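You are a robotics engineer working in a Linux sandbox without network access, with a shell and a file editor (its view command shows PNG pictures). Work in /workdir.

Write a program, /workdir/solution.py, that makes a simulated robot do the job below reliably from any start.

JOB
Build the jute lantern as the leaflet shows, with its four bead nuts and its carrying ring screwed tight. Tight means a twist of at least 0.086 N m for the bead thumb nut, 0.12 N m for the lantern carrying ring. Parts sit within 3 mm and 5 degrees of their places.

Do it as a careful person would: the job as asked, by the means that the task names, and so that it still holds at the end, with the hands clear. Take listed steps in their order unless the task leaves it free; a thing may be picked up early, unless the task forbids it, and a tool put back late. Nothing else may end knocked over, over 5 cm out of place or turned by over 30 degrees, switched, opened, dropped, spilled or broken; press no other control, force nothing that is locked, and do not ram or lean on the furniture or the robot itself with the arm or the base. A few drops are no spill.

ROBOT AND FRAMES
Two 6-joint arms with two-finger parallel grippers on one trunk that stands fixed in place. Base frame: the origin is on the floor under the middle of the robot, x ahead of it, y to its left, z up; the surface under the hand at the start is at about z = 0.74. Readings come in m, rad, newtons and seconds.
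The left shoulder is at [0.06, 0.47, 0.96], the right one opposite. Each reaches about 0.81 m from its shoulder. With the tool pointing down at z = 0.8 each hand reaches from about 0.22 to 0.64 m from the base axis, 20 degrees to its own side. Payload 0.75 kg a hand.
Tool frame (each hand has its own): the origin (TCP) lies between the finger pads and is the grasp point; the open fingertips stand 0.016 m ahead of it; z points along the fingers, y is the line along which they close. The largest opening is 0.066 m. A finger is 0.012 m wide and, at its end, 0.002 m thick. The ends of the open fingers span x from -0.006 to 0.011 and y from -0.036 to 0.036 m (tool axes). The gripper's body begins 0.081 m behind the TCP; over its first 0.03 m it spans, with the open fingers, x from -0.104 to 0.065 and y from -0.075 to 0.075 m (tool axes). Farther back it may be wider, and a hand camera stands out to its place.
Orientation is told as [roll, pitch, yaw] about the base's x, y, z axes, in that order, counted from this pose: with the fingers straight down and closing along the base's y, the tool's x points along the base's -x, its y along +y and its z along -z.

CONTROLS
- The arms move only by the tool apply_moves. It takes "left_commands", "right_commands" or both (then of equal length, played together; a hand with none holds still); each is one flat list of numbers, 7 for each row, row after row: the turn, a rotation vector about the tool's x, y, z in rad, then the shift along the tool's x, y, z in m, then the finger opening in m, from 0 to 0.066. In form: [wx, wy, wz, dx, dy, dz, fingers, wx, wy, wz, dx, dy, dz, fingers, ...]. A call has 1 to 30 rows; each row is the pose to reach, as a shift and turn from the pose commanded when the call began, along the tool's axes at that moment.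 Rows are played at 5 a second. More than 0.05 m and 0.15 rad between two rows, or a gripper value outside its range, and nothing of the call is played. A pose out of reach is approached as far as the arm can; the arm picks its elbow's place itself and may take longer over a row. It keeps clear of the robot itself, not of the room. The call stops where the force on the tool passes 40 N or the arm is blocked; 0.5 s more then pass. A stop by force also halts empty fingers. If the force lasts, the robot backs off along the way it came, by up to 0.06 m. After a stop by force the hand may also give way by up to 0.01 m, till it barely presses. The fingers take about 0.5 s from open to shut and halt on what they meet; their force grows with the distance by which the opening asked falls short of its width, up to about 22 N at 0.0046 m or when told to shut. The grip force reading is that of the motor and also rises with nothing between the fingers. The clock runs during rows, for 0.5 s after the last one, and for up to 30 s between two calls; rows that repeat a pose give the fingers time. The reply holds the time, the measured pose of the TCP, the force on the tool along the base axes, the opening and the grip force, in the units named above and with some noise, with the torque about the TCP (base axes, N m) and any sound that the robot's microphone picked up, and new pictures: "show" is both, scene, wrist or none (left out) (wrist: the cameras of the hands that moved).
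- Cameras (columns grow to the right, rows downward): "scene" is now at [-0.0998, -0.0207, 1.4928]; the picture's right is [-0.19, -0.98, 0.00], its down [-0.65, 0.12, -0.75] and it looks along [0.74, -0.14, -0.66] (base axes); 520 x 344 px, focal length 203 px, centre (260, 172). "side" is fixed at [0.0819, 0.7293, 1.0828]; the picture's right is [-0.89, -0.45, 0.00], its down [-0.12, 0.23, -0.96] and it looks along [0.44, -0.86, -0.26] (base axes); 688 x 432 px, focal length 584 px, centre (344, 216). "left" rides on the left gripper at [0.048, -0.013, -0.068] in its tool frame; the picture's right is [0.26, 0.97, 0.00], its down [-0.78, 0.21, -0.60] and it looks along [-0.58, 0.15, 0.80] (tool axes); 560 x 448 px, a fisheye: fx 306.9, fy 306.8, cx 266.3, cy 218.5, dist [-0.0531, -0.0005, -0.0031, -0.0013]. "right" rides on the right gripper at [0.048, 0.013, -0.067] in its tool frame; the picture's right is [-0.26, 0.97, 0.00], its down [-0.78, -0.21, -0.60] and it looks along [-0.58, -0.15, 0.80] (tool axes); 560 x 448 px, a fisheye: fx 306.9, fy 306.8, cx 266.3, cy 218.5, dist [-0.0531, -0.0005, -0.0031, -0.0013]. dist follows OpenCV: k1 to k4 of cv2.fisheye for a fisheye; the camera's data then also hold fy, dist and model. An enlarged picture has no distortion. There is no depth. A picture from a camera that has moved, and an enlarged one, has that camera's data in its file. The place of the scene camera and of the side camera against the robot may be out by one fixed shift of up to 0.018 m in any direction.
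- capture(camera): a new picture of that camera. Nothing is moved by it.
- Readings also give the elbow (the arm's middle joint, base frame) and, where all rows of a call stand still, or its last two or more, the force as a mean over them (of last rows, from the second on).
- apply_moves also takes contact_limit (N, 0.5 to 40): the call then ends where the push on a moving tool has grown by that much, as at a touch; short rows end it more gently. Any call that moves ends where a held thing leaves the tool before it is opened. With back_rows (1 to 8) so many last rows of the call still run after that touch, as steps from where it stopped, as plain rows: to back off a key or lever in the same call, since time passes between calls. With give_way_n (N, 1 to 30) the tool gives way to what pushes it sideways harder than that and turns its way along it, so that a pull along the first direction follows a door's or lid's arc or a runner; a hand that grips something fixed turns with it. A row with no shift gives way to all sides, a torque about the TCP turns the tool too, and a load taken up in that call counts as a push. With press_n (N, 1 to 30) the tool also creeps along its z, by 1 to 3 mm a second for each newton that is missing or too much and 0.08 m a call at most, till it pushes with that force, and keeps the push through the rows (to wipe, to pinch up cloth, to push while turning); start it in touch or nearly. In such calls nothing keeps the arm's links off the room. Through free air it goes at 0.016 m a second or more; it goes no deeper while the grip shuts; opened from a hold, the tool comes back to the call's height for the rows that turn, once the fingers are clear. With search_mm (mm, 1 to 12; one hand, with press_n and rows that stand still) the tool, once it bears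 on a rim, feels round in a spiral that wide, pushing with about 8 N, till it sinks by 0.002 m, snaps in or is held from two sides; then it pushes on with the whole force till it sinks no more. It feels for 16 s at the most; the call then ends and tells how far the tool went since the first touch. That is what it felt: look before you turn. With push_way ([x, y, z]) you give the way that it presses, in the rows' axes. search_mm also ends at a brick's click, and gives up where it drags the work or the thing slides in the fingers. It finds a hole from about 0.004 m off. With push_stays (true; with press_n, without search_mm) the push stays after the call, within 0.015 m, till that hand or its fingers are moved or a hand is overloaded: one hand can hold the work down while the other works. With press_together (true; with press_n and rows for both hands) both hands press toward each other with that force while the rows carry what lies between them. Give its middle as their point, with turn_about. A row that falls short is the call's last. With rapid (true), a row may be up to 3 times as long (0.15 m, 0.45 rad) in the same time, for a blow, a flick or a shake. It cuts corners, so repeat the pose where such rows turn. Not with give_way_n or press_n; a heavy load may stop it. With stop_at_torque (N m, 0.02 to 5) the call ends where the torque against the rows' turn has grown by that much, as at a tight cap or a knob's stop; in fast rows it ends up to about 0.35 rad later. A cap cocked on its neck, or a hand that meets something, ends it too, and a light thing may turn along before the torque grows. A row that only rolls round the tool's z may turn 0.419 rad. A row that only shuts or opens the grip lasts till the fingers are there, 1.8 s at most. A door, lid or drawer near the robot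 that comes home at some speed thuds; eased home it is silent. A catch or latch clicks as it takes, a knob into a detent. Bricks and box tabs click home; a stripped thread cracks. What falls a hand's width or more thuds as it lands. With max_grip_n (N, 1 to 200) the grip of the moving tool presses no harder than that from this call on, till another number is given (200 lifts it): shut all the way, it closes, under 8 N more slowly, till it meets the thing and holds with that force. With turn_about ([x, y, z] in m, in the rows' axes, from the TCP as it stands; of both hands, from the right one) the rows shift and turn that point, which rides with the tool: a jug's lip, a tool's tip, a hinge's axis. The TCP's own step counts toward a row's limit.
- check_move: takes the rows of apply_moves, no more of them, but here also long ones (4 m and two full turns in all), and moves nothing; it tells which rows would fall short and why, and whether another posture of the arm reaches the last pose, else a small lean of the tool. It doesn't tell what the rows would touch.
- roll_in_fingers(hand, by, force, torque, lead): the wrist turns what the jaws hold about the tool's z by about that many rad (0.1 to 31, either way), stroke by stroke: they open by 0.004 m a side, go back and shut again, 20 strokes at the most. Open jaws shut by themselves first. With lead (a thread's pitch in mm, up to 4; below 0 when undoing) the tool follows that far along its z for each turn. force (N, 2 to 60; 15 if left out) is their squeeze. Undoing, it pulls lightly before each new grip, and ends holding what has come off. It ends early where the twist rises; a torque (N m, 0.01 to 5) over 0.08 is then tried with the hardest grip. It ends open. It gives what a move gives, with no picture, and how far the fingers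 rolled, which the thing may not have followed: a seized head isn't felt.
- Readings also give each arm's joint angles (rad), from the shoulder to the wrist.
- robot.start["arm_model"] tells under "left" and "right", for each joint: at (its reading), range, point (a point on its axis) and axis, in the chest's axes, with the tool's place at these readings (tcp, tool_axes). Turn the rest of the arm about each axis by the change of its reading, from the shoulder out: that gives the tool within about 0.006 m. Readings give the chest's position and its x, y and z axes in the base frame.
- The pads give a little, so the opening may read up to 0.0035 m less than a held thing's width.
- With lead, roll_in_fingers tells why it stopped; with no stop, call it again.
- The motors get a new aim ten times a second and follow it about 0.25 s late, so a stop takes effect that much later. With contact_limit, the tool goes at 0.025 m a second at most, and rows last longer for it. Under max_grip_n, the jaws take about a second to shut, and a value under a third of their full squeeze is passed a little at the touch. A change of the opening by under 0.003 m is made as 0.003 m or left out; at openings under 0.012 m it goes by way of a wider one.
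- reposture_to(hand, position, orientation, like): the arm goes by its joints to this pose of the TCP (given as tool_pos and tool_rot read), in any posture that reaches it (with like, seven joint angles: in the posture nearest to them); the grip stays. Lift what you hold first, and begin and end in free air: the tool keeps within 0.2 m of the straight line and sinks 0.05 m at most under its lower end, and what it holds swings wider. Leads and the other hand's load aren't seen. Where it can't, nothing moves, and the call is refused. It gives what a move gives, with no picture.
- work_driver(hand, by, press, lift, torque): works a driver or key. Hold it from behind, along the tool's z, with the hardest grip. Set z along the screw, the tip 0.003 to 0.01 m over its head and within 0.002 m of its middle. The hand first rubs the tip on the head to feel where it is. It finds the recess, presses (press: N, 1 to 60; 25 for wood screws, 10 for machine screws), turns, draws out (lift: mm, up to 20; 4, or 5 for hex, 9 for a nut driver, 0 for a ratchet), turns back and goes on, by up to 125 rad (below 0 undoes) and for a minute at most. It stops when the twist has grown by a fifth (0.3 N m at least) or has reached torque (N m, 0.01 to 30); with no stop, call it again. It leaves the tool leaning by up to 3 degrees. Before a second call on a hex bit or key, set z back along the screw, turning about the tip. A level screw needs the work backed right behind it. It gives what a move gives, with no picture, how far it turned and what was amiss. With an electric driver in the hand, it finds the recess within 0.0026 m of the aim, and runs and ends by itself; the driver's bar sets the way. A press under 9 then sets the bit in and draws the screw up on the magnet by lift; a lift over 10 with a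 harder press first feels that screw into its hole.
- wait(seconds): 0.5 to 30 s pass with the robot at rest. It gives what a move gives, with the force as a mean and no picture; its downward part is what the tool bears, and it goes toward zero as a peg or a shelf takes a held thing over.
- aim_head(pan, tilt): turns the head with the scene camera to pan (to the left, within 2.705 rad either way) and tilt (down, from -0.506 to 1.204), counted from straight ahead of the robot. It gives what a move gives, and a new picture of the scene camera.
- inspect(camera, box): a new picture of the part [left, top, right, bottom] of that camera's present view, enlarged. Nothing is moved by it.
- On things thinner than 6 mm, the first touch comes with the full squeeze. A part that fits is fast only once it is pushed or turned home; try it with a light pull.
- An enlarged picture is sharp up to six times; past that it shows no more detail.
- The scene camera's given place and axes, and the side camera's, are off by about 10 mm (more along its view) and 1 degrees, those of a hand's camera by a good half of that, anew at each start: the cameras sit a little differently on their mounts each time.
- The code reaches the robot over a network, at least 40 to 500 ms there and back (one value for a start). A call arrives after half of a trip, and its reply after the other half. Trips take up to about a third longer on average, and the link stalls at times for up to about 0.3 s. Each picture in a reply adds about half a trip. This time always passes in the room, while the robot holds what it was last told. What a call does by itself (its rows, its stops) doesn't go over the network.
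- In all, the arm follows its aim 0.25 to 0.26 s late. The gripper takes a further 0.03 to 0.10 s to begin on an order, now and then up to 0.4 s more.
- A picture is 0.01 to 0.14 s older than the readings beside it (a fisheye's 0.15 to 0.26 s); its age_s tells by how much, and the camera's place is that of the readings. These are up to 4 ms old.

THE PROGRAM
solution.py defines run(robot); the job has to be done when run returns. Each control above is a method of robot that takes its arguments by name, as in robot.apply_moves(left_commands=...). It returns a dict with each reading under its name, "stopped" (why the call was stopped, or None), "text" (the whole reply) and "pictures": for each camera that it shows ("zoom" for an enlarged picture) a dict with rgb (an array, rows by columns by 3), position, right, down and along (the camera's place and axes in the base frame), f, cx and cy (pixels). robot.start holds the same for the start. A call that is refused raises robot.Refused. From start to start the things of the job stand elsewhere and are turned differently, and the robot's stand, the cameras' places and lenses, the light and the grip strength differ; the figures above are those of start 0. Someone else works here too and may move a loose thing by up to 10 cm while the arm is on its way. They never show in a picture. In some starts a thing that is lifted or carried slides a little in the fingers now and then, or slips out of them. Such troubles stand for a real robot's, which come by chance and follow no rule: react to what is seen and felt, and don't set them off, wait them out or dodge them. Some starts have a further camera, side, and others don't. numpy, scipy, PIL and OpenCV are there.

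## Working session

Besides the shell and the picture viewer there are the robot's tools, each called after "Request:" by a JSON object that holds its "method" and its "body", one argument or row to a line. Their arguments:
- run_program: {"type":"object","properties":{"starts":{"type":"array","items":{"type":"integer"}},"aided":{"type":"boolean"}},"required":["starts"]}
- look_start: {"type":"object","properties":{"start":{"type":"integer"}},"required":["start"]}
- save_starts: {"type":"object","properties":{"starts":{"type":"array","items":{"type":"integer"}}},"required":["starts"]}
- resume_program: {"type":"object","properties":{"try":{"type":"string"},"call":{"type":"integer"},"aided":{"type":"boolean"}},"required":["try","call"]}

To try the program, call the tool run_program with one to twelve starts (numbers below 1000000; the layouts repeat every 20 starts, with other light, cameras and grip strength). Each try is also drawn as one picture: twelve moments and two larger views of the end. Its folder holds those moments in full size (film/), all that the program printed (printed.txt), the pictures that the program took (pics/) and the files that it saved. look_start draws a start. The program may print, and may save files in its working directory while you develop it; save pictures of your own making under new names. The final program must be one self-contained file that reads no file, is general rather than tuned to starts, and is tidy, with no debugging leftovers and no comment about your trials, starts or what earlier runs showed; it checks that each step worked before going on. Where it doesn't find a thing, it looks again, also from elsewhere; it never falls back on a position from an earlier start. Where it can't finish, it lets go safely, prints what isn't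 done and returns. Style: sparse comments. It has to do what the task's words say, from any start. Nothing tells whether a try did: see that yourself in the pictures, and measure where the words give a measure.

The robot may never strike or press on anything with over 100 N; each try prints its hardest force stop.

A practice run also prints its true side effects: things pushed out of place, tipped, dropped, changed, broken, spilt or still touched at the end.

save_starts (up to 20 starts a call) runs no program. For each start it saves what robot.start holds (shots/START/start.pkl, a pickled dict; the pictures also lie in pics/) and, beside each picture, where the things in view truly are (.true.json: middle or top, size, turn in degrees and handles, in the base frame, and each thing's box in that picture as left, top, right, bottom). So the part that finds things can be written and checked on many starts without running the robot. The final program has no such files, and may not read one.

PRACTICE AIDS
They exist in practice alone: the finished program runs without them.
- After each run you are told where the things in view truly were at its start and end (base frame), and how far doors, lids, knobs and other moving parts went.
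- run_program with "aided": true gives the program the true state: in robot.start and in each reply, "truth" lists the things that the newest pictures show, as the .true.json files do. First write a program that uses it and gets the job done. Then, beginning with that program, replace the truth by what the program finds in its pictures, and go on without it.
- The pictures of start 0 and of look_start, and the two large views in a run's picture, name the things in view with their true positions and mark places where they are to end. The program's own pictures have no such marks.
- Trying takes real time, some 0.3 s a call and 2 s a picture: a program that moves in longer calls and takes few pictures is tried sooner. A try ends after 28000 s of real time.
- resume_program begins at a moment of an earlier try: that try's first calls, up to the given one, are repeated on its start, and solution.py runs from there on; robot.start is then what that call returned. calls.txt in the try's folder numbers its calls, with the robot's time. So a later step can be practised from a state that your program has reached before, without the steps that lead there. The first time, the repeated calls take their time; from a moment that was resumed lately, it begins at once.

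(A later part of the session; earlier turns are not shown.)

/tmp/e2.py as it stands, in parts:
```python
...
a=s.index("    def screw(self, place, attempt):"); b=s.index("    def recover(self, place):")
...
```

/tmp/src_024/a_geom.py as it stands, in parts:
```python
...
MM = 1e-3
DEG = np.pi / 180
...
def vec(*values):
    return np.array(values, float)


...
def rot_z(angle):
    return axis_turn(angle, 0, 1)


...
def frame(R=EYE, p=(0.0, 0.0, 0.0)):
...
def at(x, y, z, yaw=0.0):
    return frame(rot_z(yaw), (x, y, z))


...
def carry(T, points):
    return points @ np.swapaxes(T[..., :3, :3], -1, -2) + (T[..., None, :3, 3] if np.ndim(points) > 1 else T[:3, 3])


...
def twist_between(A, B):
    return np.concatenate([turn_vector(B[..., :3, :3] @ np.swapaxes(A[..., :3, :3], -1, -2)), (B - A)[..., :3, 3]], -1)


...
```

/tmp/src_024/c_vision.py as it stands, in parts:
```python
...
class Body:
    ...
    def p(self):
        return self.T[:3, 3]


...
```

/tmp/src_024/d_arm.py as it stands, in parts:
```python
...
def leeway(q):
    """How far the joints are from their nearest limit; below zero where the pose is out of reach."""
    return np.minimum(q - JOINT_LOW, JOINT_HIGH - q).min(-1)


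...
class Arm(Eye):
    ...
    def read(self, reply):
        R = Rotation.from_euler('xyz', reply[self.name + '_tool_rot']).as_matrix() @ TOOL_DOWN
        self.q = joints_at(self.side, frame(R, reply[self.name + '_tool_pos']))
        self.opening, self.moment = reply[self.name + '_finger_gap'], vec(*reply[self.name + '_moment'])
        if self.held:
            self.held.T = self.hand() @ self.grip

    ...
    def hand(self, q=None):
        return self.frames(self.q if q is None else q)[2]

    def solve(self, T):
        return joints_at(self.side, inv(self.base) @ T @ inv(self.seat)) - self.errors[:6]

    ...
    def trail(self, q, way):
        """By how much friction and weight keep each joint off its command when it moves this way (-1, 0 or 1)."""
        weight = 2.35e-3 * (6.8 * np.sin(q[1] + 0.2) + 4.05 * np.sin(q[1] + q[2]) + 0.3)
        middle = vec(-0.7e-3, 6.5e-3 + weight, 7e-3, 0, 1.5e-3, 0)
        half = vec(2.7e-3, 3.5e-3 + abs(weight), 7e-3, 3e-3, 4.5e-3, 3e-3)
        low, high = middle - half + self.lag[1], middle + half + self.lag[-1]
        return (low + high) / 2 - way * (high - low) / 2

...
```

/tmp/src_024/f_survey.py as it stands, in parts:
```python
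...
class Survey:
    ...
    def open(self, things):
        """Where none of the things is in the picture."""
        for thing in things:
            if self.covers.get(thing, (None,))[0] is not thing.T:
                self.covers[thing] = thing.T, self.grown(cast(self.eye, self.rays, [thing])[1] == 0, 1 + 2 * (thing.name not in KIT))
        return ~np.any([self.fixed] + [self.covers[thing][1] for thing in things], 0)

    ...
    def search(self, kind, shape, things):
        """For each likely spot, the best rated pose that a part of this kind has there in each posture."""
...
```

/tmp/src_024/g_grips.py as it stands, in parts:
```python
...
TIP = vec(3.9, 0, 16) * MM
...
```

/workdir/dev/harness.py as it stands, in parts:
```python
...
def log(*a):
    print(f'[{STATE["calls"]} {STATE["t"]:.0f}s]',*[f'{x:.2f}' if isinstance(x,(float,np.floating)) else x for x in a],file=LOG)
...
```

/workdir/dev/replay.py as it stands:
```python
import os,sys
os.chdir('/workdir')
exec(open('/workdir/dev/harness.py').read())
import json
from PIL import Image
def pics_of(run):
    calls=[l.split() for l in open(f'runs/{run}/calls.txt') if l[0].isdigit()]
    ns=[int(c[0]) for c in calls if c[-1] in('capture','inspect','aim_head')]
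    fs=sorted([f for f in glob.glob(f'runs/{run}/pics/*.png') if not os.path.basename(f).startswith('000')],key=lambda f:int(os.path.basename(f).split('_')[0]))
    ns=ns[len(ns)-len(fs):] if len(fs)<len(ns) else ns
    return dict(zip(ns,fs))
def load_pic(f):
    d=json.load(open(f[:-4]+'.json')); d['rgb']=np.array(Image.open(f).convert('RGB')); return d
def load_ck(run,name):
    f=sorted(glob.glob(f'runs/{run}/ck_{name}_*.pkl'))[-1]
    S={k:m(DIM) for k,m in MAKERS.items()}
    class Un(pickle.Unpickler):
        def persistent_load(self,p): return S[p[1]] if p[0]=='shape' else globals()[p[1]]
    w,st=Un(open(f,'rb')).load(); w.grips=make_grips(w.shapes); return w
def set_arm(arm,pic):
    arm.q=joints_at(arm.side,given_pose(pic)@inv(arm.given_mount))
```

View /tmp/m.png

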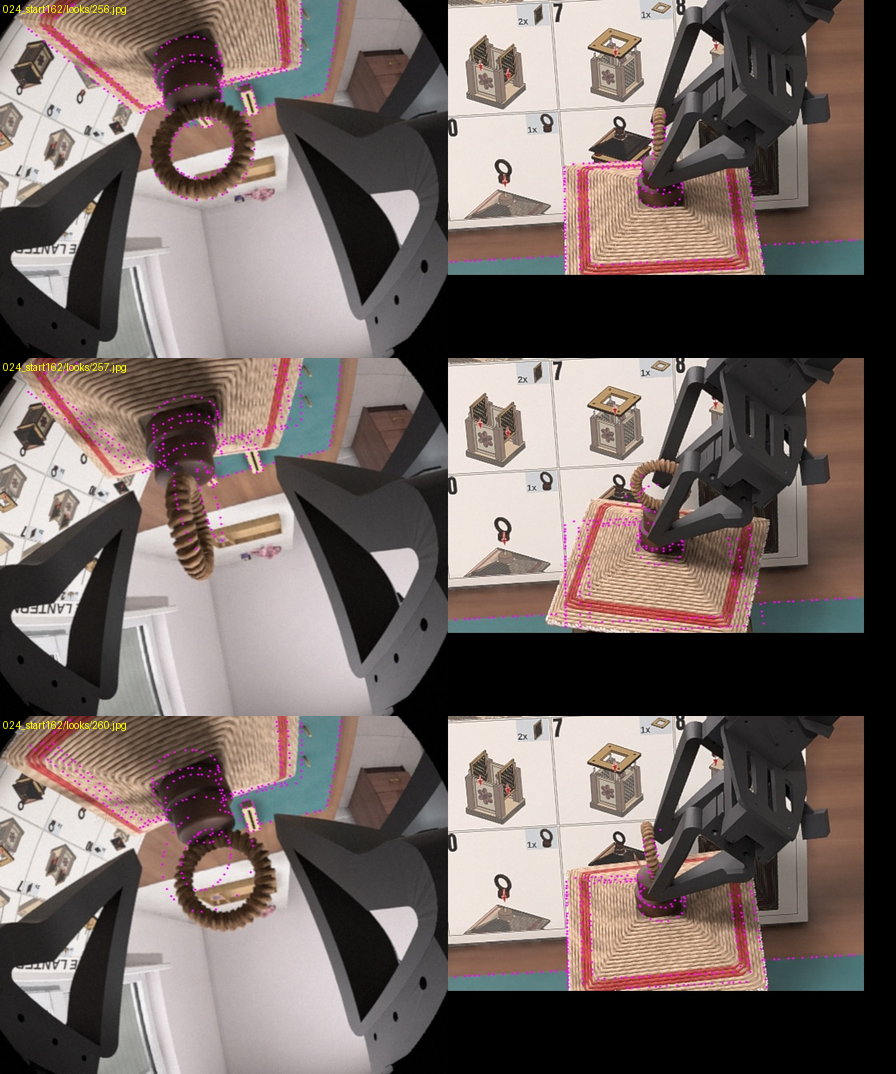

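```bash
cd /workdir; cat > /tmp/ringend.py <<'E'
import glob,re,sys
for run in sorted(glob.glob('runs/023_start*')+glob.glob('runs/024_start*')):
    try: L=open(run+'/log.txt').read().split('\n')
    except: continue
    idx=[i for i,l in enumerate(L) if 'ARC ring' in l]
    if not idx: continue
    print(run,[L[i].split('ARC ring')[1] for i in idx])
    out=[];tw=[];gaps=[];ring=None
    for l in L[idx[0]:]:
        if ' shut ' in l: tw=[];gaps=[float(re.search(r'gap (\S+)',l)[1])];stop=''
        if 'STOPPED' in l: stop='S:'+('torque' if 'torque' in l or 'twist' in l else 'left' if 'left the' in l else l[-60:])
        m=re.search(r'turn (\S+) twist (\S+) \w+ gap (\S+)',l)
        if m: tw.append(float(m[2]));gaps.append(float(m[3]))
        m=re.search(r'look\d+ q=(\S+).*base \[\s*(\S+)',l)
        if m: q=m[1];by=m[2]
        m=re.search(r'ring (\S+)/\d+ p.*yaw(\S+) d \[(.*)\]',l)
        if m: ring=(m[1],m[2],m[3].split()[2])
        m=re.search(r'STROKE turns (\S+) height (\S+) tight (\w+) felt (\d)',l)
        if m: out.append(f'   t{m[1]} h{m[2]} {m[3][0]}{m[4]} yaw {ring[1]} d{ring[2]} sh{ring[0]} q{q} by{by} gap {gaps[0]}->{gaps[-1]} tw {min(tw):.2f} {stop}')
        if 'TROUBLE' in l: out.append('   '+l[:90])
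    print('\n'.join([out[0],out[4]]+out[-6:]))
E
python3 /tmp/ringend.py
```

```text
runs/023_start121 [' right 50.00 180.00 76.00']
   t0.28 h5.67 F0 yaw -10.2 d3.98 sh0.71 q0.78 by-0.13 gap 4.0->4.0 tw 0.01 
   t1.30 h4.78 F0 yaw -14.2 d-0.01 sh0.70 q0.78 by-2.23 gap 4.3->4.3 tw 0.03 
   t5.30 h0.87 F0 yaw -13.4 d0.3 sh0.69 q0.77 by-1.9 gap 4.0->4.0 tw -0.06 
   t5.55 h0.38 F0 yaw -100.1 d3.64 sh0.82 q0.77 by-0.57 gap 38.7->38.7 tw -0.03 
   t5.82 h0.29 F0 yaw 167.0 d-0.57 sh0.72 q0.77 by-1.14 gap 4.0->4.0 tw -0.04 
   t6.08 h0.01 T1 yaw 86.8 d9.83 sh0.80 q0.76 by-2.3 gap 38.7->38.4 tw -0.19 
   t6.11 h-0.02 T2 yaw 86.9 d9.85 sh0.82 q0.77 by-2.56 gap 4.3->6.2 tw -0.48 
   t6.13 h0.02 T3 yaw 86.9 d9.73 sh0.81 q0.78 by-2.43 gap 4.3->5.6 tw -0.60 
runs/023_start123 [' right 0.00 -284.00 -500.00']
   t0.52 h5.62 F0 yaw 39.9 d0.32 sh0.76 q0.83 by-1.34 gap 38.9->38.9 tw -0.06 
   t2.52 h3.58 F0 yaw 39.8 d0.72 sh0.74 q0.83 by-2.09 gap 38.9->38.9 tw -0.04 
   t4.53 h1.63 F0 yaw 37.4 d-0.72 sh0.74 q0.82 by-2.23 gap 38.9->38.9 tw -0.02 
   t5.03 h0.99 F0 yaw -142.1 d-0.26 sh0.75 q0.82 by-2.15 gap 38.9->38.9 tw -0.08 
   t5.53 h0.65 F0 yaw 38.2 d-0.05 sh0.76 q0.83 by-1.02 gap 38.9->38.9 tw -0.05 
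   t5.99 h0.19 T1 yaw -128.5 d1.03 sh0.75 q0.83 by-2.28 gap 38.9->38.9 tw -0.24 
   t6.02 h0.09 T2 yaw -136.7 d1.61 sh0.77 q0.83 by-2.53 gap 38.9->38.9 tw -0.25 
   t6.05 h0.14 T3 yaw -137.4 d9.01 sh0.76 q0.83 by-2.63 gap 38.9->38.6 tw -0.34 
runs/023_start124 [' right 20.00 -328.00 -484.00']
   t0.39 h5.18 F0 yaw -121.9 d3.01 sh0.77 q0.84 by-0.78 gap 38.9->38.9 tw 0.01 
   t1.39 h4.69 F0 yaw -125.7 d-0.61 sh0.76 q0.84 by-1.74 gap 38.9->38.9 tw -0.01 
   t5.38 h0.57 F0 yaw -126.7 d-0.52 sh0.76 q0.84 by-2.05 gap 38.9->38.9 tw -0.07 
   t5.63 h0.58 F0 yaw 142.9 d-0.89 sh0.75 q0.84 by-2.1 gap 3.9->3.9 tw -0.03 
   t5.88 h-0.07 F0 yaw 55.2 d1.5 sh0.75 q0.84 by-1.98 gap 38.9->38.9 tw -0.15 
   t5.99 h0.48 T1 yaw 17.6 d1.36 sh0.76 q0.84 by-1.9 gap 3.9->3.9 tw -0.22 
   t6.02 h0.44 T2 yaw 12.4 d4.49 sh0.74 q0.84 by-2.12 gap 38.9->38.9 tw -0.34 
   t6.04 h0.45 T3 yaw 11.9 d9.23 sh0.73 q0.85 by-2.15 gap 38.9->38.6 tw -0.28 
runs/023_start125 [' right 20.00 20.00 -128.00']
   t0.28 h5.99 F0 yaw -39.6 d-0.7 sh0.72 q0.84 by-1.1 gap 4.0->4.0 tw -0.01 
   t1.28 h4.88 F0 yaw -40.8 d-0.32 sh0.75 q0.83 by-2.63 gap 4.3->4.3 tw -0.04 
   t5.28 h0.86 F0 yaw -40.7 d-0.35 sh0.74 q0.84 by-2.24 gap 4.0->4.0 tw -0.02 
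   t5.53 h0.49 F0 yaw -131.0 d-0.87 sh0.77 q0.84 by-2.38 gap 38.9->38.9 tw -0.10 
   t5.77 h0.39 F0 yaw 139.1 d-0.55 sh0.74 q0.84 by-2.55 gap 4.0->4.0 tw -0.06 
   t5.96 h-0.15 T1 yaw 72.5 d1.5 sh0.75 q0.84 by-2.67 gap 38.9->38.9 tw -0.19 
   t5.99 h-0.19 T2 yaw 64.2 d1.48 sh0.70 q0.84 by-2.61 gap 4.3->4.3 tw -0.23 
   t6.02 h-0.31 T3 yaw 58.9 d4.48 sh0.73 q0.84 by-2.84 gap 4.0->4.6 tw -0.43 
runs/023_start127 [' right 0.00 52.00 -164.00']
   t0.58 h5.52 F0 yaw 14.8 d-0.14 sh0.78 q0.79 by-1.01 gap 38.9->38.9 tw -0.04 
   t2.59 h3.54 F0 yaw 14.3 d0.49 sh0.76 q0.81 by-2.43 gap 38.9->38.9 tw -0.01 
   t4.59 h1.39 F0 yaw 14.1 d0.54 sh0.77 q0.82 by-2.06 gap 38.9->38.9 tw -0.00 
   t5.09 h0.81 F0 yaw -165.7 d0.47 sh0.78 q0.81 by-2.41 gap 38.9->38.9 tw -0.03 
   t5.60 h0.38 F0 yaw 14.3 d0.84 sh0.77 q0.81 by-2.09 gap 38.9->38.9 tw -0.04 
   t5.99 h0.04 T1 yaw -127.7 d1.07 sh0.78 q0.83 by-2.34 gap 38.9->38.9 tw -0.20 
   t6.02 h-0.05 T2 yaw -136.2 d1.28 sh0.79 q0.83 by-2.52 gap 38.9->38.9 tw -0.23 
   t6.05 h-0.04 T3 yaw -137.6 d8.35 sh0.77 q0.83 by-2.45 gap 38.9->38.6 tw -0.28 
runs/023_start128 [' right 40.00 0.00 -108.00']
   t0.25 h5.68 F0 yaw -16.5 d1.83 sh0.64 q0.80 by-1.31 gap 3.9->3.9 tw 0.05 
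   t1.25 h4.43 F0 yaw -19.6 d-0.06 sh0.65 q0.80 by-0.53 gap 3.9->3.9 tw -0.00 
   t5.24 h0.65 F0 yaw -20.9 d-1.12 sh0.64 q0.80 by-1.51 gap 4.2->4.2 tw 0.01 
   t5.49 h0.51 F0 yaw -109.1 d0.62 sh0.76 q0.80 by-0.52 gap 38.7->38.7 tw -0.05 
   t5.74 h0.23 F0 yaw 160.1 d-1.14 sh0.70 q0.79 by-1.41 gap 4.2->4.2 tw 0.02 
   t5.98 h-0.20 T1 yaw 73.1 d0.61 sh0.76 q0.79 by-1.8 gap 38.7->38.7 tw -0.21 
   t6.01 h-0.21 T2 yaw 72.9 d9.6 sh0.76 q0.80 by-1.75 gap 4.7->6.2 tw -0.59 
   t6.04 h-0.41 T3 yaw 72.9 d9.72 sh0.75 q0.80 by-1.8 gap 3.9->5.7 tw -0.62 
runs/023_start131 [' right 0.00 176.00 -40.00']
   t0.53 h5.64 F0 yaw -130.7 d0.39 sh0.75 q0.83 by-0.64 gap 3.4->3.4 tw -0.03 
   t2.54 h3.35 F0 yaw -131.2 d0.66 sh0.78 q0.82 by-1.26 gap 4.4->4.4 tw -0.03 
   t4.54 h1.47 F0 yaw -131.9 d0.19 sh0.77 q0.83 by-1.04 gap 4.1->4.1 tw -0.05 
   t5.04 h0.83 F0 yaw 48.9 d0.3 sh0.77 q0.82 by-1.47 gap 4.4->4.4 tw -0.04 
   t5.54 h0.28 F0 yaw -131.4 d0.45 sh0.76 q0.81 by-1.73 gap 4.4->4.4 tw -0.04 
   t5.99 h-0.11 T1 yaw 67.8 d1.71 sh0.78 q0.82 by-1.57 gap 3.7->3.7 tw -0.22 
   t6.02 h-0.31 T2 yaw 59.6 d1.55 sh0.76 q0.81 by-1.84 gap 4.4->4.4 tw -0.30 
   t6.05 h-0.11 T3 yaw 57.2 d7.31 sh0.77 q0.81 by-1.87 gap 4.8->5.8 tw -0.54 
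runs/023_start132 [' right 40.00 -348.00 -468.00']
   t0.24 h5.79 F0 yaw 160.4 d-0.78 sh0.70 q0.82 by-0.97 gap 3.8->3.8 tw -0.07 
   t1.25 h4.71 F0 yaw 158.4 d-1.49 sh0.71 q0.83 by-1.66 gap 4.2->4.2 tw 0.04 
   t5.24 h0.68 F0 yaw 157.6 d-2.3 sh0.71 q0.82 by-2.18 gap 4.2->4.2 tw -0.03 
   t5.48 h0.12 F0 yaw 71.7 d2.03 sh0.77 q0.83 by-2.14 gap 38.9->38.9 tw -0.01 
   t5.74 h0.15 F0 yaw -22.2 d-1.9 sh0.73 q0.83 by-2.19 gap 4.0->4.0 tw -0.06 
   t5.95 h0.01 T1 yaw -97.6 d2.45 sh0.76 q0.83 by-2.21 gap 38.9->38.9 tw -0.27 
   t5.98 h-0.26 T2 yaw -105.8 d1.61 sh0.79 q0.83 by-2.3 gap 4.2->4.2 tw -0.28 
   t6.01 h-0.28 T3 yaw -113.0 d2.56 sh0.76 q0.83 by-2.38 gap 4.2->4.4 tw -0.37 
runs/023_start134 [' right 30.00 16.00 -120.00']
   t0.29 h5.27 F0 yaw -27.1 d1.93 sh0.36 q0.33 by-0.14 gap 5.9->5.7 tw 0.00 
   t1.33 h3.87 F0 yaw -31.4 d0.51 sh0.43 q0.35 by-3.63 gap 6.2->6.2 tw -0.10 
   t5.85 h0.57 F0 yaw 147.9 d-0.2 sh0.74 q0.80 by-2.9 gap 4.6->4.6 tw -0.05 
   t6.11 h0.05 F0 yaw 57.4 d-0.77 sh0.72 q0.81 by-3.13 gap 38.7->38.7 tw -0.06 
   t6.37 h0.15 F0 yaw -33.1 d-1.1 sh0.74 q0.80 by-3.17 gap 4.4->4.4 tw -0.11 
   t6.56 h-0.04 T1 yaw -99.7 d1.59 sh0.73 q0.81 by-3.14 gap 38.7->38.7 tw -0.23 
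   t6.58 h-0.21 T2 yaw -108.6 d0.84 sh0.72 q0.81 by-3.45 gap 4.4->4.4 tw -0.22 
   t6.61 h-0.28 T3 yaw -109.0 d9.37 sh0.71 q0.82 by-3.47 gap 4.4->6.4 tw -0.58 
runs/023_start136 [' right 30.00 4.00 -120.00']
   t0.34 h5.64 F0 yaw -120.5 d-0.76 sh0.73 q0.81 by-2.15 gap 38.8->38.8 tw -0.08 
   t1.34 h4.58 F0 yaw -120.9 d0.58 sh0.72 q0.81 by-2.22 gap 38.8->38.8 tw -0.03 
   t5.32 h0.47 F0 yaw -121.0 d0.44 sh0.75 q0.81 by-2.18 gap 38.8->38.8 tw -0.11 
   t5.57 h0.43 F0 yaw 146.7 d-1.91 sh0.76 q0.80 by-2.26 gap 4.3->4.3 tw 0.02 
   t5.82 h-0.10 F0 yaw 59.6 d1.1 sh0.74 q0.80 by-2.29 gap 38.8->38.8 tw -0.09 
   t5.98 h0.41 T1 yaw 0.4 d-0.79 sh0.74 q0.82 by-2.57 gap 4.1->4.3 tw -0.34 
   t6.01 h0.29 T2 yaw -2.2 d7.09 sh0.75 q0.81 by-2.51 gap 38.8->38.6 tw -0.25 
   t6.06 h0.07 T3 yaw -2.0 d19.73 sh0.76 q0.81 by-2.57 gap 38.8->36.7 tw -0.21 
runs/024_start140 [' right 40.00 -348.00 -468.00', ' right 40.00 -348.00 -468.00']
   [1855 2923s] TROUBLE Trouble('the right arm does not reach that far')
   t0.87 h5.16 F0 yaw 69.9 d-1.22 sh0.75 q0.82 by-1.29 gap 38.9->38.9 tw 0.11 
   t5.31 h0.62 F0 yaw -109.3 d-0.25 sh0.73 q0.80 by-1.4 gap 38.9->38.9 tw -0.09 
   t5.56 h0.72 F0 yaw 157.7 d-3.23 sh0.68 q0.80 by-1.39 gap 4.4->4.4 tw -0.04 
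   t5.80 h0.15 F0 yaw 72.2 d1.27 sh0.74 q0.80 by-1.5 gap 38.9->38.9 tw -0.11 
   t5.91 h-0.26 T1 yaw 34.3 d0.99 sh0.73 q0.78 by-1.57 gap 4.1->4.1 tw -0.20 
   t5.94 h-0.17 T2 yaw 26.4 d1.85 sh0.76 q0.79 by-1.94 gap 4.1->4.1 tw -0.30 
   t5.96 h0.20 T3 yaw 25.4 d8.78 sh0.72 q0.79 by-1.87 gap 4.1->5.6 tw -0.58 
runs/024_start142 [' right 40.00 -8.00 -96.00']
   t0.22 h5.96 F0 yaw -6.9 d-1.16 sh0.68 q0.81 by-1.2 gap 4.8->4.8 tw -0.04 
   t1.20 h5.19 F0 yaw -6.4 d-4.38 sh0.69 q0.79 by-1.38 gap 5.1->5.1 tw -0.01 
   t5.35 h0.79 F0 yaw -93.4 d0.35 sh0.77 q0.80 by-1.36 gap 38.7->38.7 tw -0.12 
   t5.60 h0.49 F0 yaw 171.9 d-6.69 sh0.70 q0.80 by-1.1 gap 4.2->4.2 tw -0.00 
   t5.85 h0.10 F0 yaw 86.2 d2.3 sh0.74 q0.80 by-1.76 gap 38.7->38.7 tw -0.14 
   t5.87 h-0.18 T1 yaw 74.4 d-2.02 sh0.76 q0.82 by-2.31 gap 5.4->5.4 tw -0.32 
   t5.90 h0.05 T2 yaw 74.4 d9.73 sh0.77 q0.81 by-2.31 gap 4.2->5.7 tw -0.74 
   t5.93 h0.09 T3 yaw 74.3 d9.6 sh0.76 q0.80 by-2.4 gap 3.9->5.7 tw -0.68 
runs/024_start146 [' right 30.00 16.00 -116.00']
   t0.28 h5.56 F0 yaw 154.3 d0.08 sh0.74 q0.80 by-1.55 gap 4.1->4.1 tw -0.02 
   t1.28 h4.56 F0 yaw 152.8 d0.2 sh0.75 q0.80 by-1.75 gap 4.5->4.5 tw -0.06 
   t5.28 h0.60 F0 yaw 151.8 d-1.11 sh0.75 q0.80 by-2.15 gap 4.2->4.2 tw 0.01 
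   t5.53 h-0.01 F0 yaw 63.2 d0.78 sh0.74 q0.81 by-2.12 gap 38.8->38.8 tw -0.03 
   t5.79 h0.12 F0 yaw -28.0 d-0.47 sh0.75 q0.81 by-1.13 gap 4.3->4.3 tw -0.03 
   t6.01 h-0.02 T1 yaw -105.2 d0.67 sh0.72 q0.81 by-2.51 gap 38.8->38.8 tw -0.22 
   t6.04 h-0.19 T2 yaw -107.6 d7.38 sh0.76 q0.80 by-2.9 gap 4.5->6.0 tw -0.58 
   t6.06 h-0.17 T3 yaw -107.4 d9.91 sh0.74 q0.81 by-2.87 gap 4.1->6.4 tw -0.57 
runs/024_start149 [' right 20.00 28.00 -132.00']
   t0.41 h5.42 F0 yaw 46.9 d-0.09 sh0.77 q0.82 by-2.03 gap 38.6->38.6 tw -0.01 
   t1.41 h4.59 F0 yaw 45.8 d0.11 sh0.76 q0.82 by-2.26 gap 38.6->38.6 tw -0.06 
   t5.41 h0.53 F0 yaw 46.4 d0.04 sh0.75 q0.82 by-1.73 gap 38.6->38.6 tw -0.10 
   t5.66 h0.67 F0 yaw -44.9 d-1.05 sh0.73 q0.82 by-1.73 gap 4.3->4.3 tw -0.08 
   t5.91 h0.29 F0 yaw -132.3 d1.55 sh0.75 q0.82 by-1.24 gap 38.6->38.6 tw -0.17 
   t6.01 h0.27 T1 yaw -167.6 d3.6 sh0.71 q0.84 by-2.13 gap 3.9->4.3 tw -0.49 
   t6.04 h0.33 T2 yaw -168.5 d8.87 sh0.75 q0.83 by-2.31 gap 38.6->38.6 tw -0.31 
   t6.07 h0.36 T3 yaw -168.7 d9.52 sh0.73 q0.84 by-2.34 gap 38.6->38.6 tw -0.30 
runs/024_start150 [' right 0.00 -216.00 -432.00', ' right 0.00 132.00 -84.00']
   t0.60 h5.48 F0 yaw 24.8 d0.8 sh0.75 q0.83 by-1.72 gap 38.6->38.6 tw -0.04 
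   t2.62 h3.47 F0 yaw 16.9 d0.09 sh0.74 q0.81 by-2. gap 38.9->38.9 tw -0.04 
   t6.02 h0.09 T1 yaw -122.0 d2.89 sh0.77 q0.83 by-2.26 gap 38.9->38.9 tw -0.34 
   t6.08 h-0.29 T2 yaw -129.1 d14.29 sh0.43 q0.41 by-1.9 gap 38.6->16.5 tw -0.20 S:left
   [1527 2430s] TROUBLE Trouble('the grip missed the ring')
   t6.11 h0.22 T1 yaw -131.3 d7.77 sh0.51 q0.83 by-0.4 gap 36.5->7.5 tw 0.01 S:left
   t6.27 h0.03 T2 yaw 163.7 d-6.55 sh0.56 q0.83 by-1.55 gap 4.6->4.6 tw -0.19 
   t6.30 h-0.19 T3 yaw 155.2 d1.2 sh0.58 q0.82 by-1.73 gap 4.1->4.1 tw -0.26 
runs/024_start153 [' right 20.00 24.00 -132.00']
   t0.28 h5.87 F0 yaw 136.5 d-1.22 sh0.75 q0.79 by-0.42 gap 4.2->4.2 tw -0.03 
   t1.28 h4.71 F0 yaw 136.6 d-0.4 sh0.76 q0.79 by-1.56 gap 4.2->4.2 tw -0.05 
   t5.30 h0.77 F0 yaw 137.6 d0.22 sh0.75 q0.80 by-0.48 gap 3.8->3.8 tw -0.07 
   t5.55 h0.05 F0 yaw 48.1 d0.37 sh0.76 q0.80 by-1.35 gap 38.8->38.8 tw -0.08 
   t5.80 h0.37 F0 yaw -43.5 d-0.31 sh0.73 q0.80 by-0.89 gap 3.8->3.8 tw -0.11 
   t5.99 h-0.39 T1 yaw -109.2 d2.51 sh0.70 q0.80 by-2.11 gap 38.8->38.8 tw -0.29 
   t6.02 h-0.36 T2 yaw -116.6 d2.35 sh0.72 q0.80 by-2.27 gap 5.6->5.6 tw -0.23 
   t6.04 h-0.48 T3 yaw -118.8 d2.97 sh0.76 q0.79 by-2.39 gap 4.9->4.9 tw -0.19 S:torque
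runs/024_start158 [' right 0.00 136.00 -80.00']
   t0.51 h5.71 F0 yaw -166.1 d4.74 sh0.76 q0.81 by-1.13 gap 38.9->38.9 tw -0.00 
   t2.53 h3.75 F0 yaw -172.1 d0.2 sh0.77 q0.84 by-2.45 gap 38.9->38.9 tw -0.05 
   t4.54 h1.70 F0 yaw -172.1 d0.15 sh0.73 q0.84 by-2.03 gap 38.9->38.9 tw -0.03 
   t5.04 h1.14 F0 yaw 7.9 d-0.17 sh0.77 q0.84 by-2.36 gap 38.9->38.9 tw -0.05 
   t5.54 h0.77 F0 yaw -172.4 d-0.13 sh0.75 q0.84 by-2.27 gap 38.9->38.9 tw -0.03 
   t5.99 h0.26 T1 yaw 25.0 d0.9 sh0.79 q0.83 by-2.41 gap 38.9->38.9 tw -0.21 
   t6.02 h0.19 T2 yaw 16.2 d0.89 sh0.77 q0.82 by-2.5 gap 38.9->38.9 tw -0.24 
   t6.05 h0.30 T3 yaw 13.3 d6.88 sh0.76 q0.85 by-2.46 gap 38.9->38.9 tw -0.35 
runs/024_start159 [' right 20.00 28.00 -136.00']
   t0.30 h6.02 F0 yaw 133.1 d-0.54 sh0.76 q0.82 by-2.89 gap 4.0->4.0 tw -0.07 
   t1.30 h4.90 F0 yaw 131.7 d-0.22 sh0.75 q0.82 by-3.02 gap 4.4->4.4 tw -0.02 
   t5.29 h0.88 F0 yaw 132.3 d-0.51 sh0.73 q0.82 by-3.23 gap 4.0->4.0 tw -0.05 
   t5.54 h0.43 F0 yaw 41.2 d-0.42 sh0.75 q0.82 by-3.25 gap 38.9->38.9 tw -0.11 
   t5.79 h0.56 F0 yaw -49.1 d-0.71 sh0.76 q0.82 by-2.98 gap 3.8->3.8 tw -0.03 
   t5.98 h-0.23 T1 yaw -116.2 d1.02 sh0.74 q0.83 by-3.41 gap 38.9->38.9 tw -0.26 
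   t6.01 h-0.13 T2 yaw -121.9 d4.03 sh0.74 q0.83 by-3.37 gap 3.8->4.2 tw -0.54 
   t6.04 h-0.01 T3 yaw -122.0 d9.69 sh0.73 q0.83 by-3.55 gap 4.4->6.3 tw -0.67 
runs/024_start162 [' right 40.00 -364.00 -456.00']
   t0.23 h5.90 F0 yaw 174.9 d0.67 sh0.72 q0.82 by-1.44 gap 5.1->5.1 tw -0.02 
   t1.22 h5.61 F0 yaw 175.6 d2.63 sh0.74 q0.80 by-0.6 gap 7.0->7.0 tw 0.01 
   t5.93 h0.47 F0 yaw -95.9 d1.59 sh0.77 q0.80 by-0.96 gap 39.0->39.0 tw 0.05 
   t6.17 h0.46 T1 yaw 175.5 d-0.95 sh0.70 q0.79 by-1.02 gap 6.2->3.5 tw -0.06 
   t6.43 h-0.59 F0 yaw 85.7 d2.22 sh0.44 q0.38 by-1.19 gap 39.0->39.0 tw -0.04 
   t6.45 h-0.68 T1 yaw 89.0 d3.95 sh0.43 q0.35 by-1.17 gap 20.7->6.6 tw -0.03 S:left
   t6.48 h-1.57 T2 yaw 64.2 d-15.05 sh0.40 q0.36 by-1.66 gap 5.9->5.9 tw -0.18 
   t6.67 h-0.89 T3 yaw 16.0 d19.99 sh0.38 q0.49 by-0.91 gap 7.0->6.6 tw -0.15 
```

```bash
cd /workdir; cat > /tmp/r1.py <<'E'
exec(open('/workdir/dev/replay.py').read())
import re
for run in sys.argv[1:]:
    w=load_ck(run,'17'); L=open(f'runs/{run}/log.txt').read().split('\n')
    i0=[i for i,l in enumerate(L) if 'ARC ring' in l][-1]
    _,name,tilt,hi,lo=L[i0].split('ARC ')[1].split()
    arm=[a for a in w.arms if a.name==name][0]; ring=w.built[-1]; roof=w.built[-2]
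    T=at(*ring.p)
    print(run,L[i0],'lag',arm.lag*1e3)
    best=None
    for g in w.grips['turn ring']:
        if abs(np.arccos(-g.T[2,2])/DEG-float(tilt))<1:
            l=leeway(arm.solve(T@frame(rot_z(np.linspace(float(hi),float(lo),20)*DEG))@g.T)).min()
            if best is None or l>best[0]: best=l,g
    g=best[1]
    for l in L[i0:]:
        m=re.search(r'turn (\S+) twist (\S+) \w+ gap (\S+).*lag \[(.*)\]',l)
        if 'STROKE' in l and float(l.split('turns ')[1].split()[0])>5.4: print(l); on=1
        if m and 'on' in dir():
            h=float(m[1])*DEG; lag=np.array(m[4].split(),float)*1e-3
            q,q0=arm.solve(T@frame(rot_z(vec(h,h+.08)))@g.T)
            real=q-arm.trail(q,np.sign(q-q0))-lag
            P=T@frame(rot_z(h))@g.T; H=arm.hand(real)
            print(f'  {m[1]} tw {m[2]} gap {m[3]} tip err',(carry(H,TIP)-carry(P,TIP))/MM,'rot',twist_between(P,H)[:3]/DEG,'q',q,'way',np.sign(q-q0)[:3])
    del on
E
OPENBLAS_NUM_THREADS=1 python3 /tmp/r1.py 024_start162 024_start142 | cut -c1-200
```

```text
024_start162 [2314 3704s] ARC ring right 40.00 -364.00 -456.00 lag [[  0.     0.     0.     0.     0.     0.  ]
 [  0.51 -10.33   5.87  -3.49 -10.91  -8.82]
 [  0.91  -4.23  13.2    0.91  -6.91  -0.4 ]]
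[2522 4076s] STROKE turns 5.43 height 1.09 tight False felt 0 over 0.00
  -456.00 tw 0.04 gap 6.2 tip err [-2.77 -0.69 -5.07] rot [ 0.28  0.66 -0.45] q [ 0.88  0.86  0.63 -0.59  1.28  1.05] way [ 1.  1. -1.]
[2531 4094s] STROKE turns 5.68 height 1.04 tight False felt 0 over 0.00
  -391.15 tw 0.05 gap 39.0 tip err [-2.32  0.77 -1.05] rot [0.49 0.22 0.06] q [ 0.63  0.63  1.05  0.35  0.84 -0.56] way [ 1. -1.  1.]
  -400.89 tw 0.05 gap 39.0 tip err [-3.2   0.24 -1.04] rot [ 0.47  0.23 -0.31] q [ 0.67  0.61  1.1   0.18  0.76 -0.28] way [ 1. -1.  1.]
  -410.63 tw 0.07 gap 39.0 tip err [-5.25 -1.21 25.98] rot [ 2.02 -1.21 -0.11] q [ 0.71  0.6   1.11 -0.02  0.74  0.03] way [ 1. -1.  1.]
  -420.37 tw 0.08 gap 39.0 tip err [-2.68  1.64 -2.62] rot [ 0.23  0.67 -0.49] q [ 0.76  0.61  1.09 -0.22  0.78  0.34] way [ 1.  1. -1.]
  -430.11 tw 0.12 gap 39.0 tip err [-2.42  1.85 -2.4 ] rot [ 0.3   0.8  -0.38] q [ 0.8   0.65  1.03 -0.37  0.87  0.6 ] way [ 1.  1. -1.]
  -439.85 tw 0.12 gap 39.0 tip err [-2.49  1.72 -2.69] rot [ 0.67  0.32 -0.45] q [ 0.83  0.7   0.93 -0.48  0.99  0.82] way [ 1.  1. -1.]
  -449.59 tw 0.14 gap 39.0 tip err [-1.99  2.09 -2.72] rot [ 0.82  0.15 -0.55] q [ 0.86  0.78  0.78 -0.56  1.15  0.97] way [ 1.  1. -1.]
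  -456.00 tw 0.22 gap 39.0 tip err [-3.08  1.65 -2.48] rot [ 0.93  0.21 -0.65] q [ 0.88  0.86  0.63 -0.59  1.28  1.05] way [ 1.  1. -1.]
[2547 4116s] STROKE turns 5.93 height 0.47 tight False felt 0 over 0.00
  -374.88 tw -0.06 gap 6.2 tip err [-1.07 -0.82 -1.67] rot [0.06 0.03 0.1 ] q [ 0.57  0.73  0.88  0.54  1.05 -0.91] way [ 1. -1.  1.]
  -384.62 tw -0.03 gap 6.2 tip err [-0.6  -0.89 -1.79] rot [-0.12  0.45 -0.05] q [ 0.6   0.66  1.    0.44  0.91 -0.72] way [ 1. -1.  1.]
  -394.36 tw -0.03 gap 5.9 tip err [ 0.03 -0.49 -1.28] rot [ 0.11  0.32 -0.11] q [ 0.64  0.62  1.07  0.3   0.81 -0.47] way [ 1. -1.  1.]
  -404.10 tw 0.00 gap 5.9 tip err [-1.67 -0.39 -1.18] rot [ 0.14  0.2  -0.29] q [ 0.68  0.6   1.11  0.12  0.75 -0.18] way [ 1. -1.  1.]
  -413.84 tw 0.05 gap 5.9 tip err [-1.24 -0.64 -3.97] rot [ 0.03  0.64 -0.36] q [ 0.73  0.6   1.11 -0.09  0.75  0.14] way [ 1.  1. -1.]
  -423.58 tw 0.04 gap 5.9 tip err [-1.32 -1.02 -4.33] rot [ 0.12  0.62 -0.69] q [ 0.77  0.62  1.07 -0.27  0.8   0.43] way [ 1.  1. -1.]
  -433.32 tw -0.03 gap 5.9 tip err [-1.08 -0.85 -4.45] rot [ 0.26  0.58 -0.66] q [ 0.81  0.66  1.   -0.41  0.9   0.68] way [ 1.  1. -1.]
  -443.06 tw 0.02 gap 5.5 tip err [-0.76 -0.05 -3.99] rot [ 0.26  0.57 -0.36] q [ 0.84  0.72  0.89 -0.51  1.04  0.87] way [ 1.  1. -1.]
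  -452.80 tw -0.00 gap 3.5 tip err [-0.51 -0.46 -2.9 ] rot [ 0.27  0.07 -0.68] q [ 0.87  0.82  0.71 -0.57  1.21  1.01] way [ 1.  1. -1.]
[2564 4141s] STROKE turns 6.17 height 0.46 tight True felt 1 over 0.07
  -373.74 tw -0.02 gap 39.0 tip err [-0.4  -2.72 -2.12] rot [-0.14  0.01  0.05] q [ 0.56  0.74  0.87  0.55  1.07 -0.93] way [ 1. -1.  1.]
  -383.48 tw -0.04 gap 39.0 tip err [-0.5  -2.46 -1.4 ] rot [-0.17  0.12  0.22] q [ 0.6   0.67  0.99  0.46  0.92 -0.74] way [ 1. -1.  1.]
  -393.22 tw -0.02 gap 39.0 tip err [-0.39 -2.53 -2.4 ] rot [-0.13  0.18  0.01] q [ 0.64  0.63  1.07  0.32  0.82 -0.5 ] way [ 1. -1.  1.]
  -402.96 tw -0.04 gap 39.0 tip err [ 0.21 -1.32 -2.27] rot [ 0.23  0.18 -0.03] q [ 0.68  0.6   1.11  0.14  0.75 -0.22] way [ 1. -1.  1.]
  -412.70 tw 0.07 gap 39.0 tip err [ 0.31 -0.73 -5.18] rot [-0.02  0.4  -0.15] q [ 0.72  0.6   1.11 -0.06  0.74  0.1 ] way [ 1.  1. -1.]
  -422.44 tw 0.12 gap 39.0 tip err [ 2.22 -0.4   1.38] rot [ 0.46  0.26 -0.79] q [ 0.77  0.62  1.08 -0.25  0.79  0.4 ] way [ 1.  1. -1.]
  -432.18 tw 0.08 gap 39.0 tip err [ 1.35 -0.87  1.11] rot [ 0.74  0.15 -0.62] q [ 0.81  0.66  1.01 -0.4   0.89  0.65] way [ 1.  1. -1.]
  -441.92 tw 0.10 gap 39.0 tip err [ 0.4  -0.46  1.59] rot [ 0.8  -0.2  -0.45] q [ 0.84  0.72  0.91 -0.5   1.02  0.85] way [ 1.  1. -1.]
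  -451.66 tw -0.00 gap 39.0 tip err [ 0.13 -0.71  1.75] rot [ 0.57 -0.39 -0.71] q [ 0.87  0.81  0.74 -0.57  1.19  1.  ] way [ 1.  1. -1.]
  -456.00 tw -0.00 gap 39.0 tip err [ 0.07 -2.    1.96] rot [ 0.51 -0.4  -0.7 ] q [ 0.88  0.86  0.63 -0.59  1.28  1.05] way [ 1.  1. -1.]
[2582 4166s] STROKE turns 6.43 height -0.59 tight False felt 0 over 0.33
  -364.67 tw -0.03 gap 6.6 tip err [-1.23  0.35 17.84] rot [ 0.7  -1.27 -0.27] q [ 0.54  0.83  0.69  0.6   1.23 -1.05] way [ 1. -1.  1.]
[2591 4176s] STROKE turns 6.45 height -0.68 tight True felt 1 over 0.33
  -373.74 tw -0.18 gap 5.9 tip err [ 1.12 -3.03  3.31] rot [-0.07 -0.27  0.12] q [ 0.56  0.74  0.87  0.55  1.07 -0.93] way [ 1. -1.  1.]
[2599 4187s] STROKE turns 6.48 height -1.57 tight True felt 2 over 0.36
  -394.09 tw -0.03 gap 6.6 tip err [ 2.19 -2.75  2.03] rot [ 0.21 -0.09  0.04] q [ 0.64  0.62  1.07  0.31  0.81 -0.48] way [ 1. -1.  1.]
  -403.83 tw -0.08 gap 6.6 tip err [ 1.72 -3.17  0.95] rot [ 0.2   0.14 -0.25] q [ 0.68  0.6   1.11  0.12  0.75 -0.19] way [ 1. -1.  1.]
  -413.57 tw -0.08 gap 6.6 tip err [ 3.53 -3.04  0.1 ] rot [-0.17 -0.27 -0.35] q [ 0.73  0.6   1.11 -0.08  0.75  0.13] way [ 1.  1. -1.]
  -423.31 tw -0.01 gap 6.6 tip err [ 2.21 -1.93 -0.2 ] rot [-0.12 -0.   -0.39] q [ 0.77  0.62  1.08 -0.27  0.8   0.43] way [ 1.  1. -1.]
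  -433.05 tw -0.07 gap 6.6 tip err [ 3.19 -3.1  -0.26] rot [-0.31 -0.18 -0.47] q [ 0.81  0.66  1.01 -0.41  0.9   0.67] way [ 1.  1. -1.]
  -442.79 tw -0.11 gap 6.6 tip err [ 1.7  -1.67 -0.73] rot [-0.29 -0.18 -0.4 ] q [ 0.84  0.72  0.89 -0.51  1.04  0.87] way [ 1.  1. -1.]
  -452.53 tw -0.15 gap 6.6 tip err [-0.68 -0.53 -0.73] rot [ 0.06 -0.26 -0.02] q [ 0.87  0.82  0.72 -0.57  1.21  1.01] way [ 1.  1. -1.]
[2615 4210s] STROKE turns 6.67 height -0.89 tight True felt 3 over 0.55
024_start142 [1965 3225s] ARC ring right 40.00 -8.00 -96.00 lag [[  0.     0.     0.     0.     0.     0.  ]
 [  0.61   7.23 -11.58  -4.79   3.91   4.27]
 [  1.87   3.3   -7.44  -7.36   5.66   3.48]]
[2152 3549s] STROKE turns 5.60 height 0.49 tight False felt 0 over 0.00
  -62.39 tw -0.00 gap 38.7 tip err [-0.92 -0.32 -0.25] rot [0.2  0.28 0.14] q [ 0.76  0.64  1.04 -0.24  0.8   0.38] way [ 1.  1. -1.]
  -72.13 tw -0.08 gap 38.7 tip err [-0.49 -0.05 -0.33] rot [0.2  0.1  0.39] q [ 0.8   0.68  0.98 -0.39  0.89  0.63] way [ 1.  1. -1.]
  -81.87 tw -0.04 gap 38.7 tip err [-0.72 -0.04 -0.62] rot [0.16 0.64 0.53] q [ 0.84  0.74  0.87 -0.49  1.03  0.83] way [ 1.  1. -1.]
  -91.61 tw -0.05 gap 38.7 tip err [-0.59  0.35 -0.63] rot [0.02 0.23 0.67] q [ 0.86  0.83  0.69 -0.56  1.2   0.98] way [ 1.  1. -1.]
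  -96.00 tw -0.14 gap 38.7 tip err [ 0.    0.85 -0.49] rot [-0.22  0.5   0.87] q [ 0.87  0.89  0.57 -0.58  1.29  1.02] way [ 1.  1. -1.]
[2163 3564s] STROKE turns 5.85 height 0.10 tight False felt 0 over 0.00
  -17.74 tw -0.32 gap 5.4 tip err [-0.28  0.3   3.92] rot [ 0.23 -0.93  1.16] q [ 0.58  0.74  0.86  0.51  1.03 -0.85] way [ 1. -1.  1.]
[2171 3573s] STROKE turns 5.87 height -0.18 tight True felt 1 over 0.00
  -23.25 tw -0.74 gap 5.7 tip err [ 1.33 -0.6   0.57] rot [-0.43 -1.72  1.72] q [ 0.59  0.7   0.93  0.46  0.95 -0.75] way [ 1. -1.  1.]
[2179 3582s] STROKE turns 5.90 height 0.05 tight True felt 2 over 0.00
  -23.26 tw -0.68 gap 5.7 tip err [ 1.29 -0.37  0.14] rot [-0.42 -1.4   1.77] q [ 0.59  0.7   0.93  0.46  0.95 -0.75] way [ 1. -1.  1.]
[2185 3589s] STROKE turns 5.93 height 0.09 tight True felt 3 over 0.00
```

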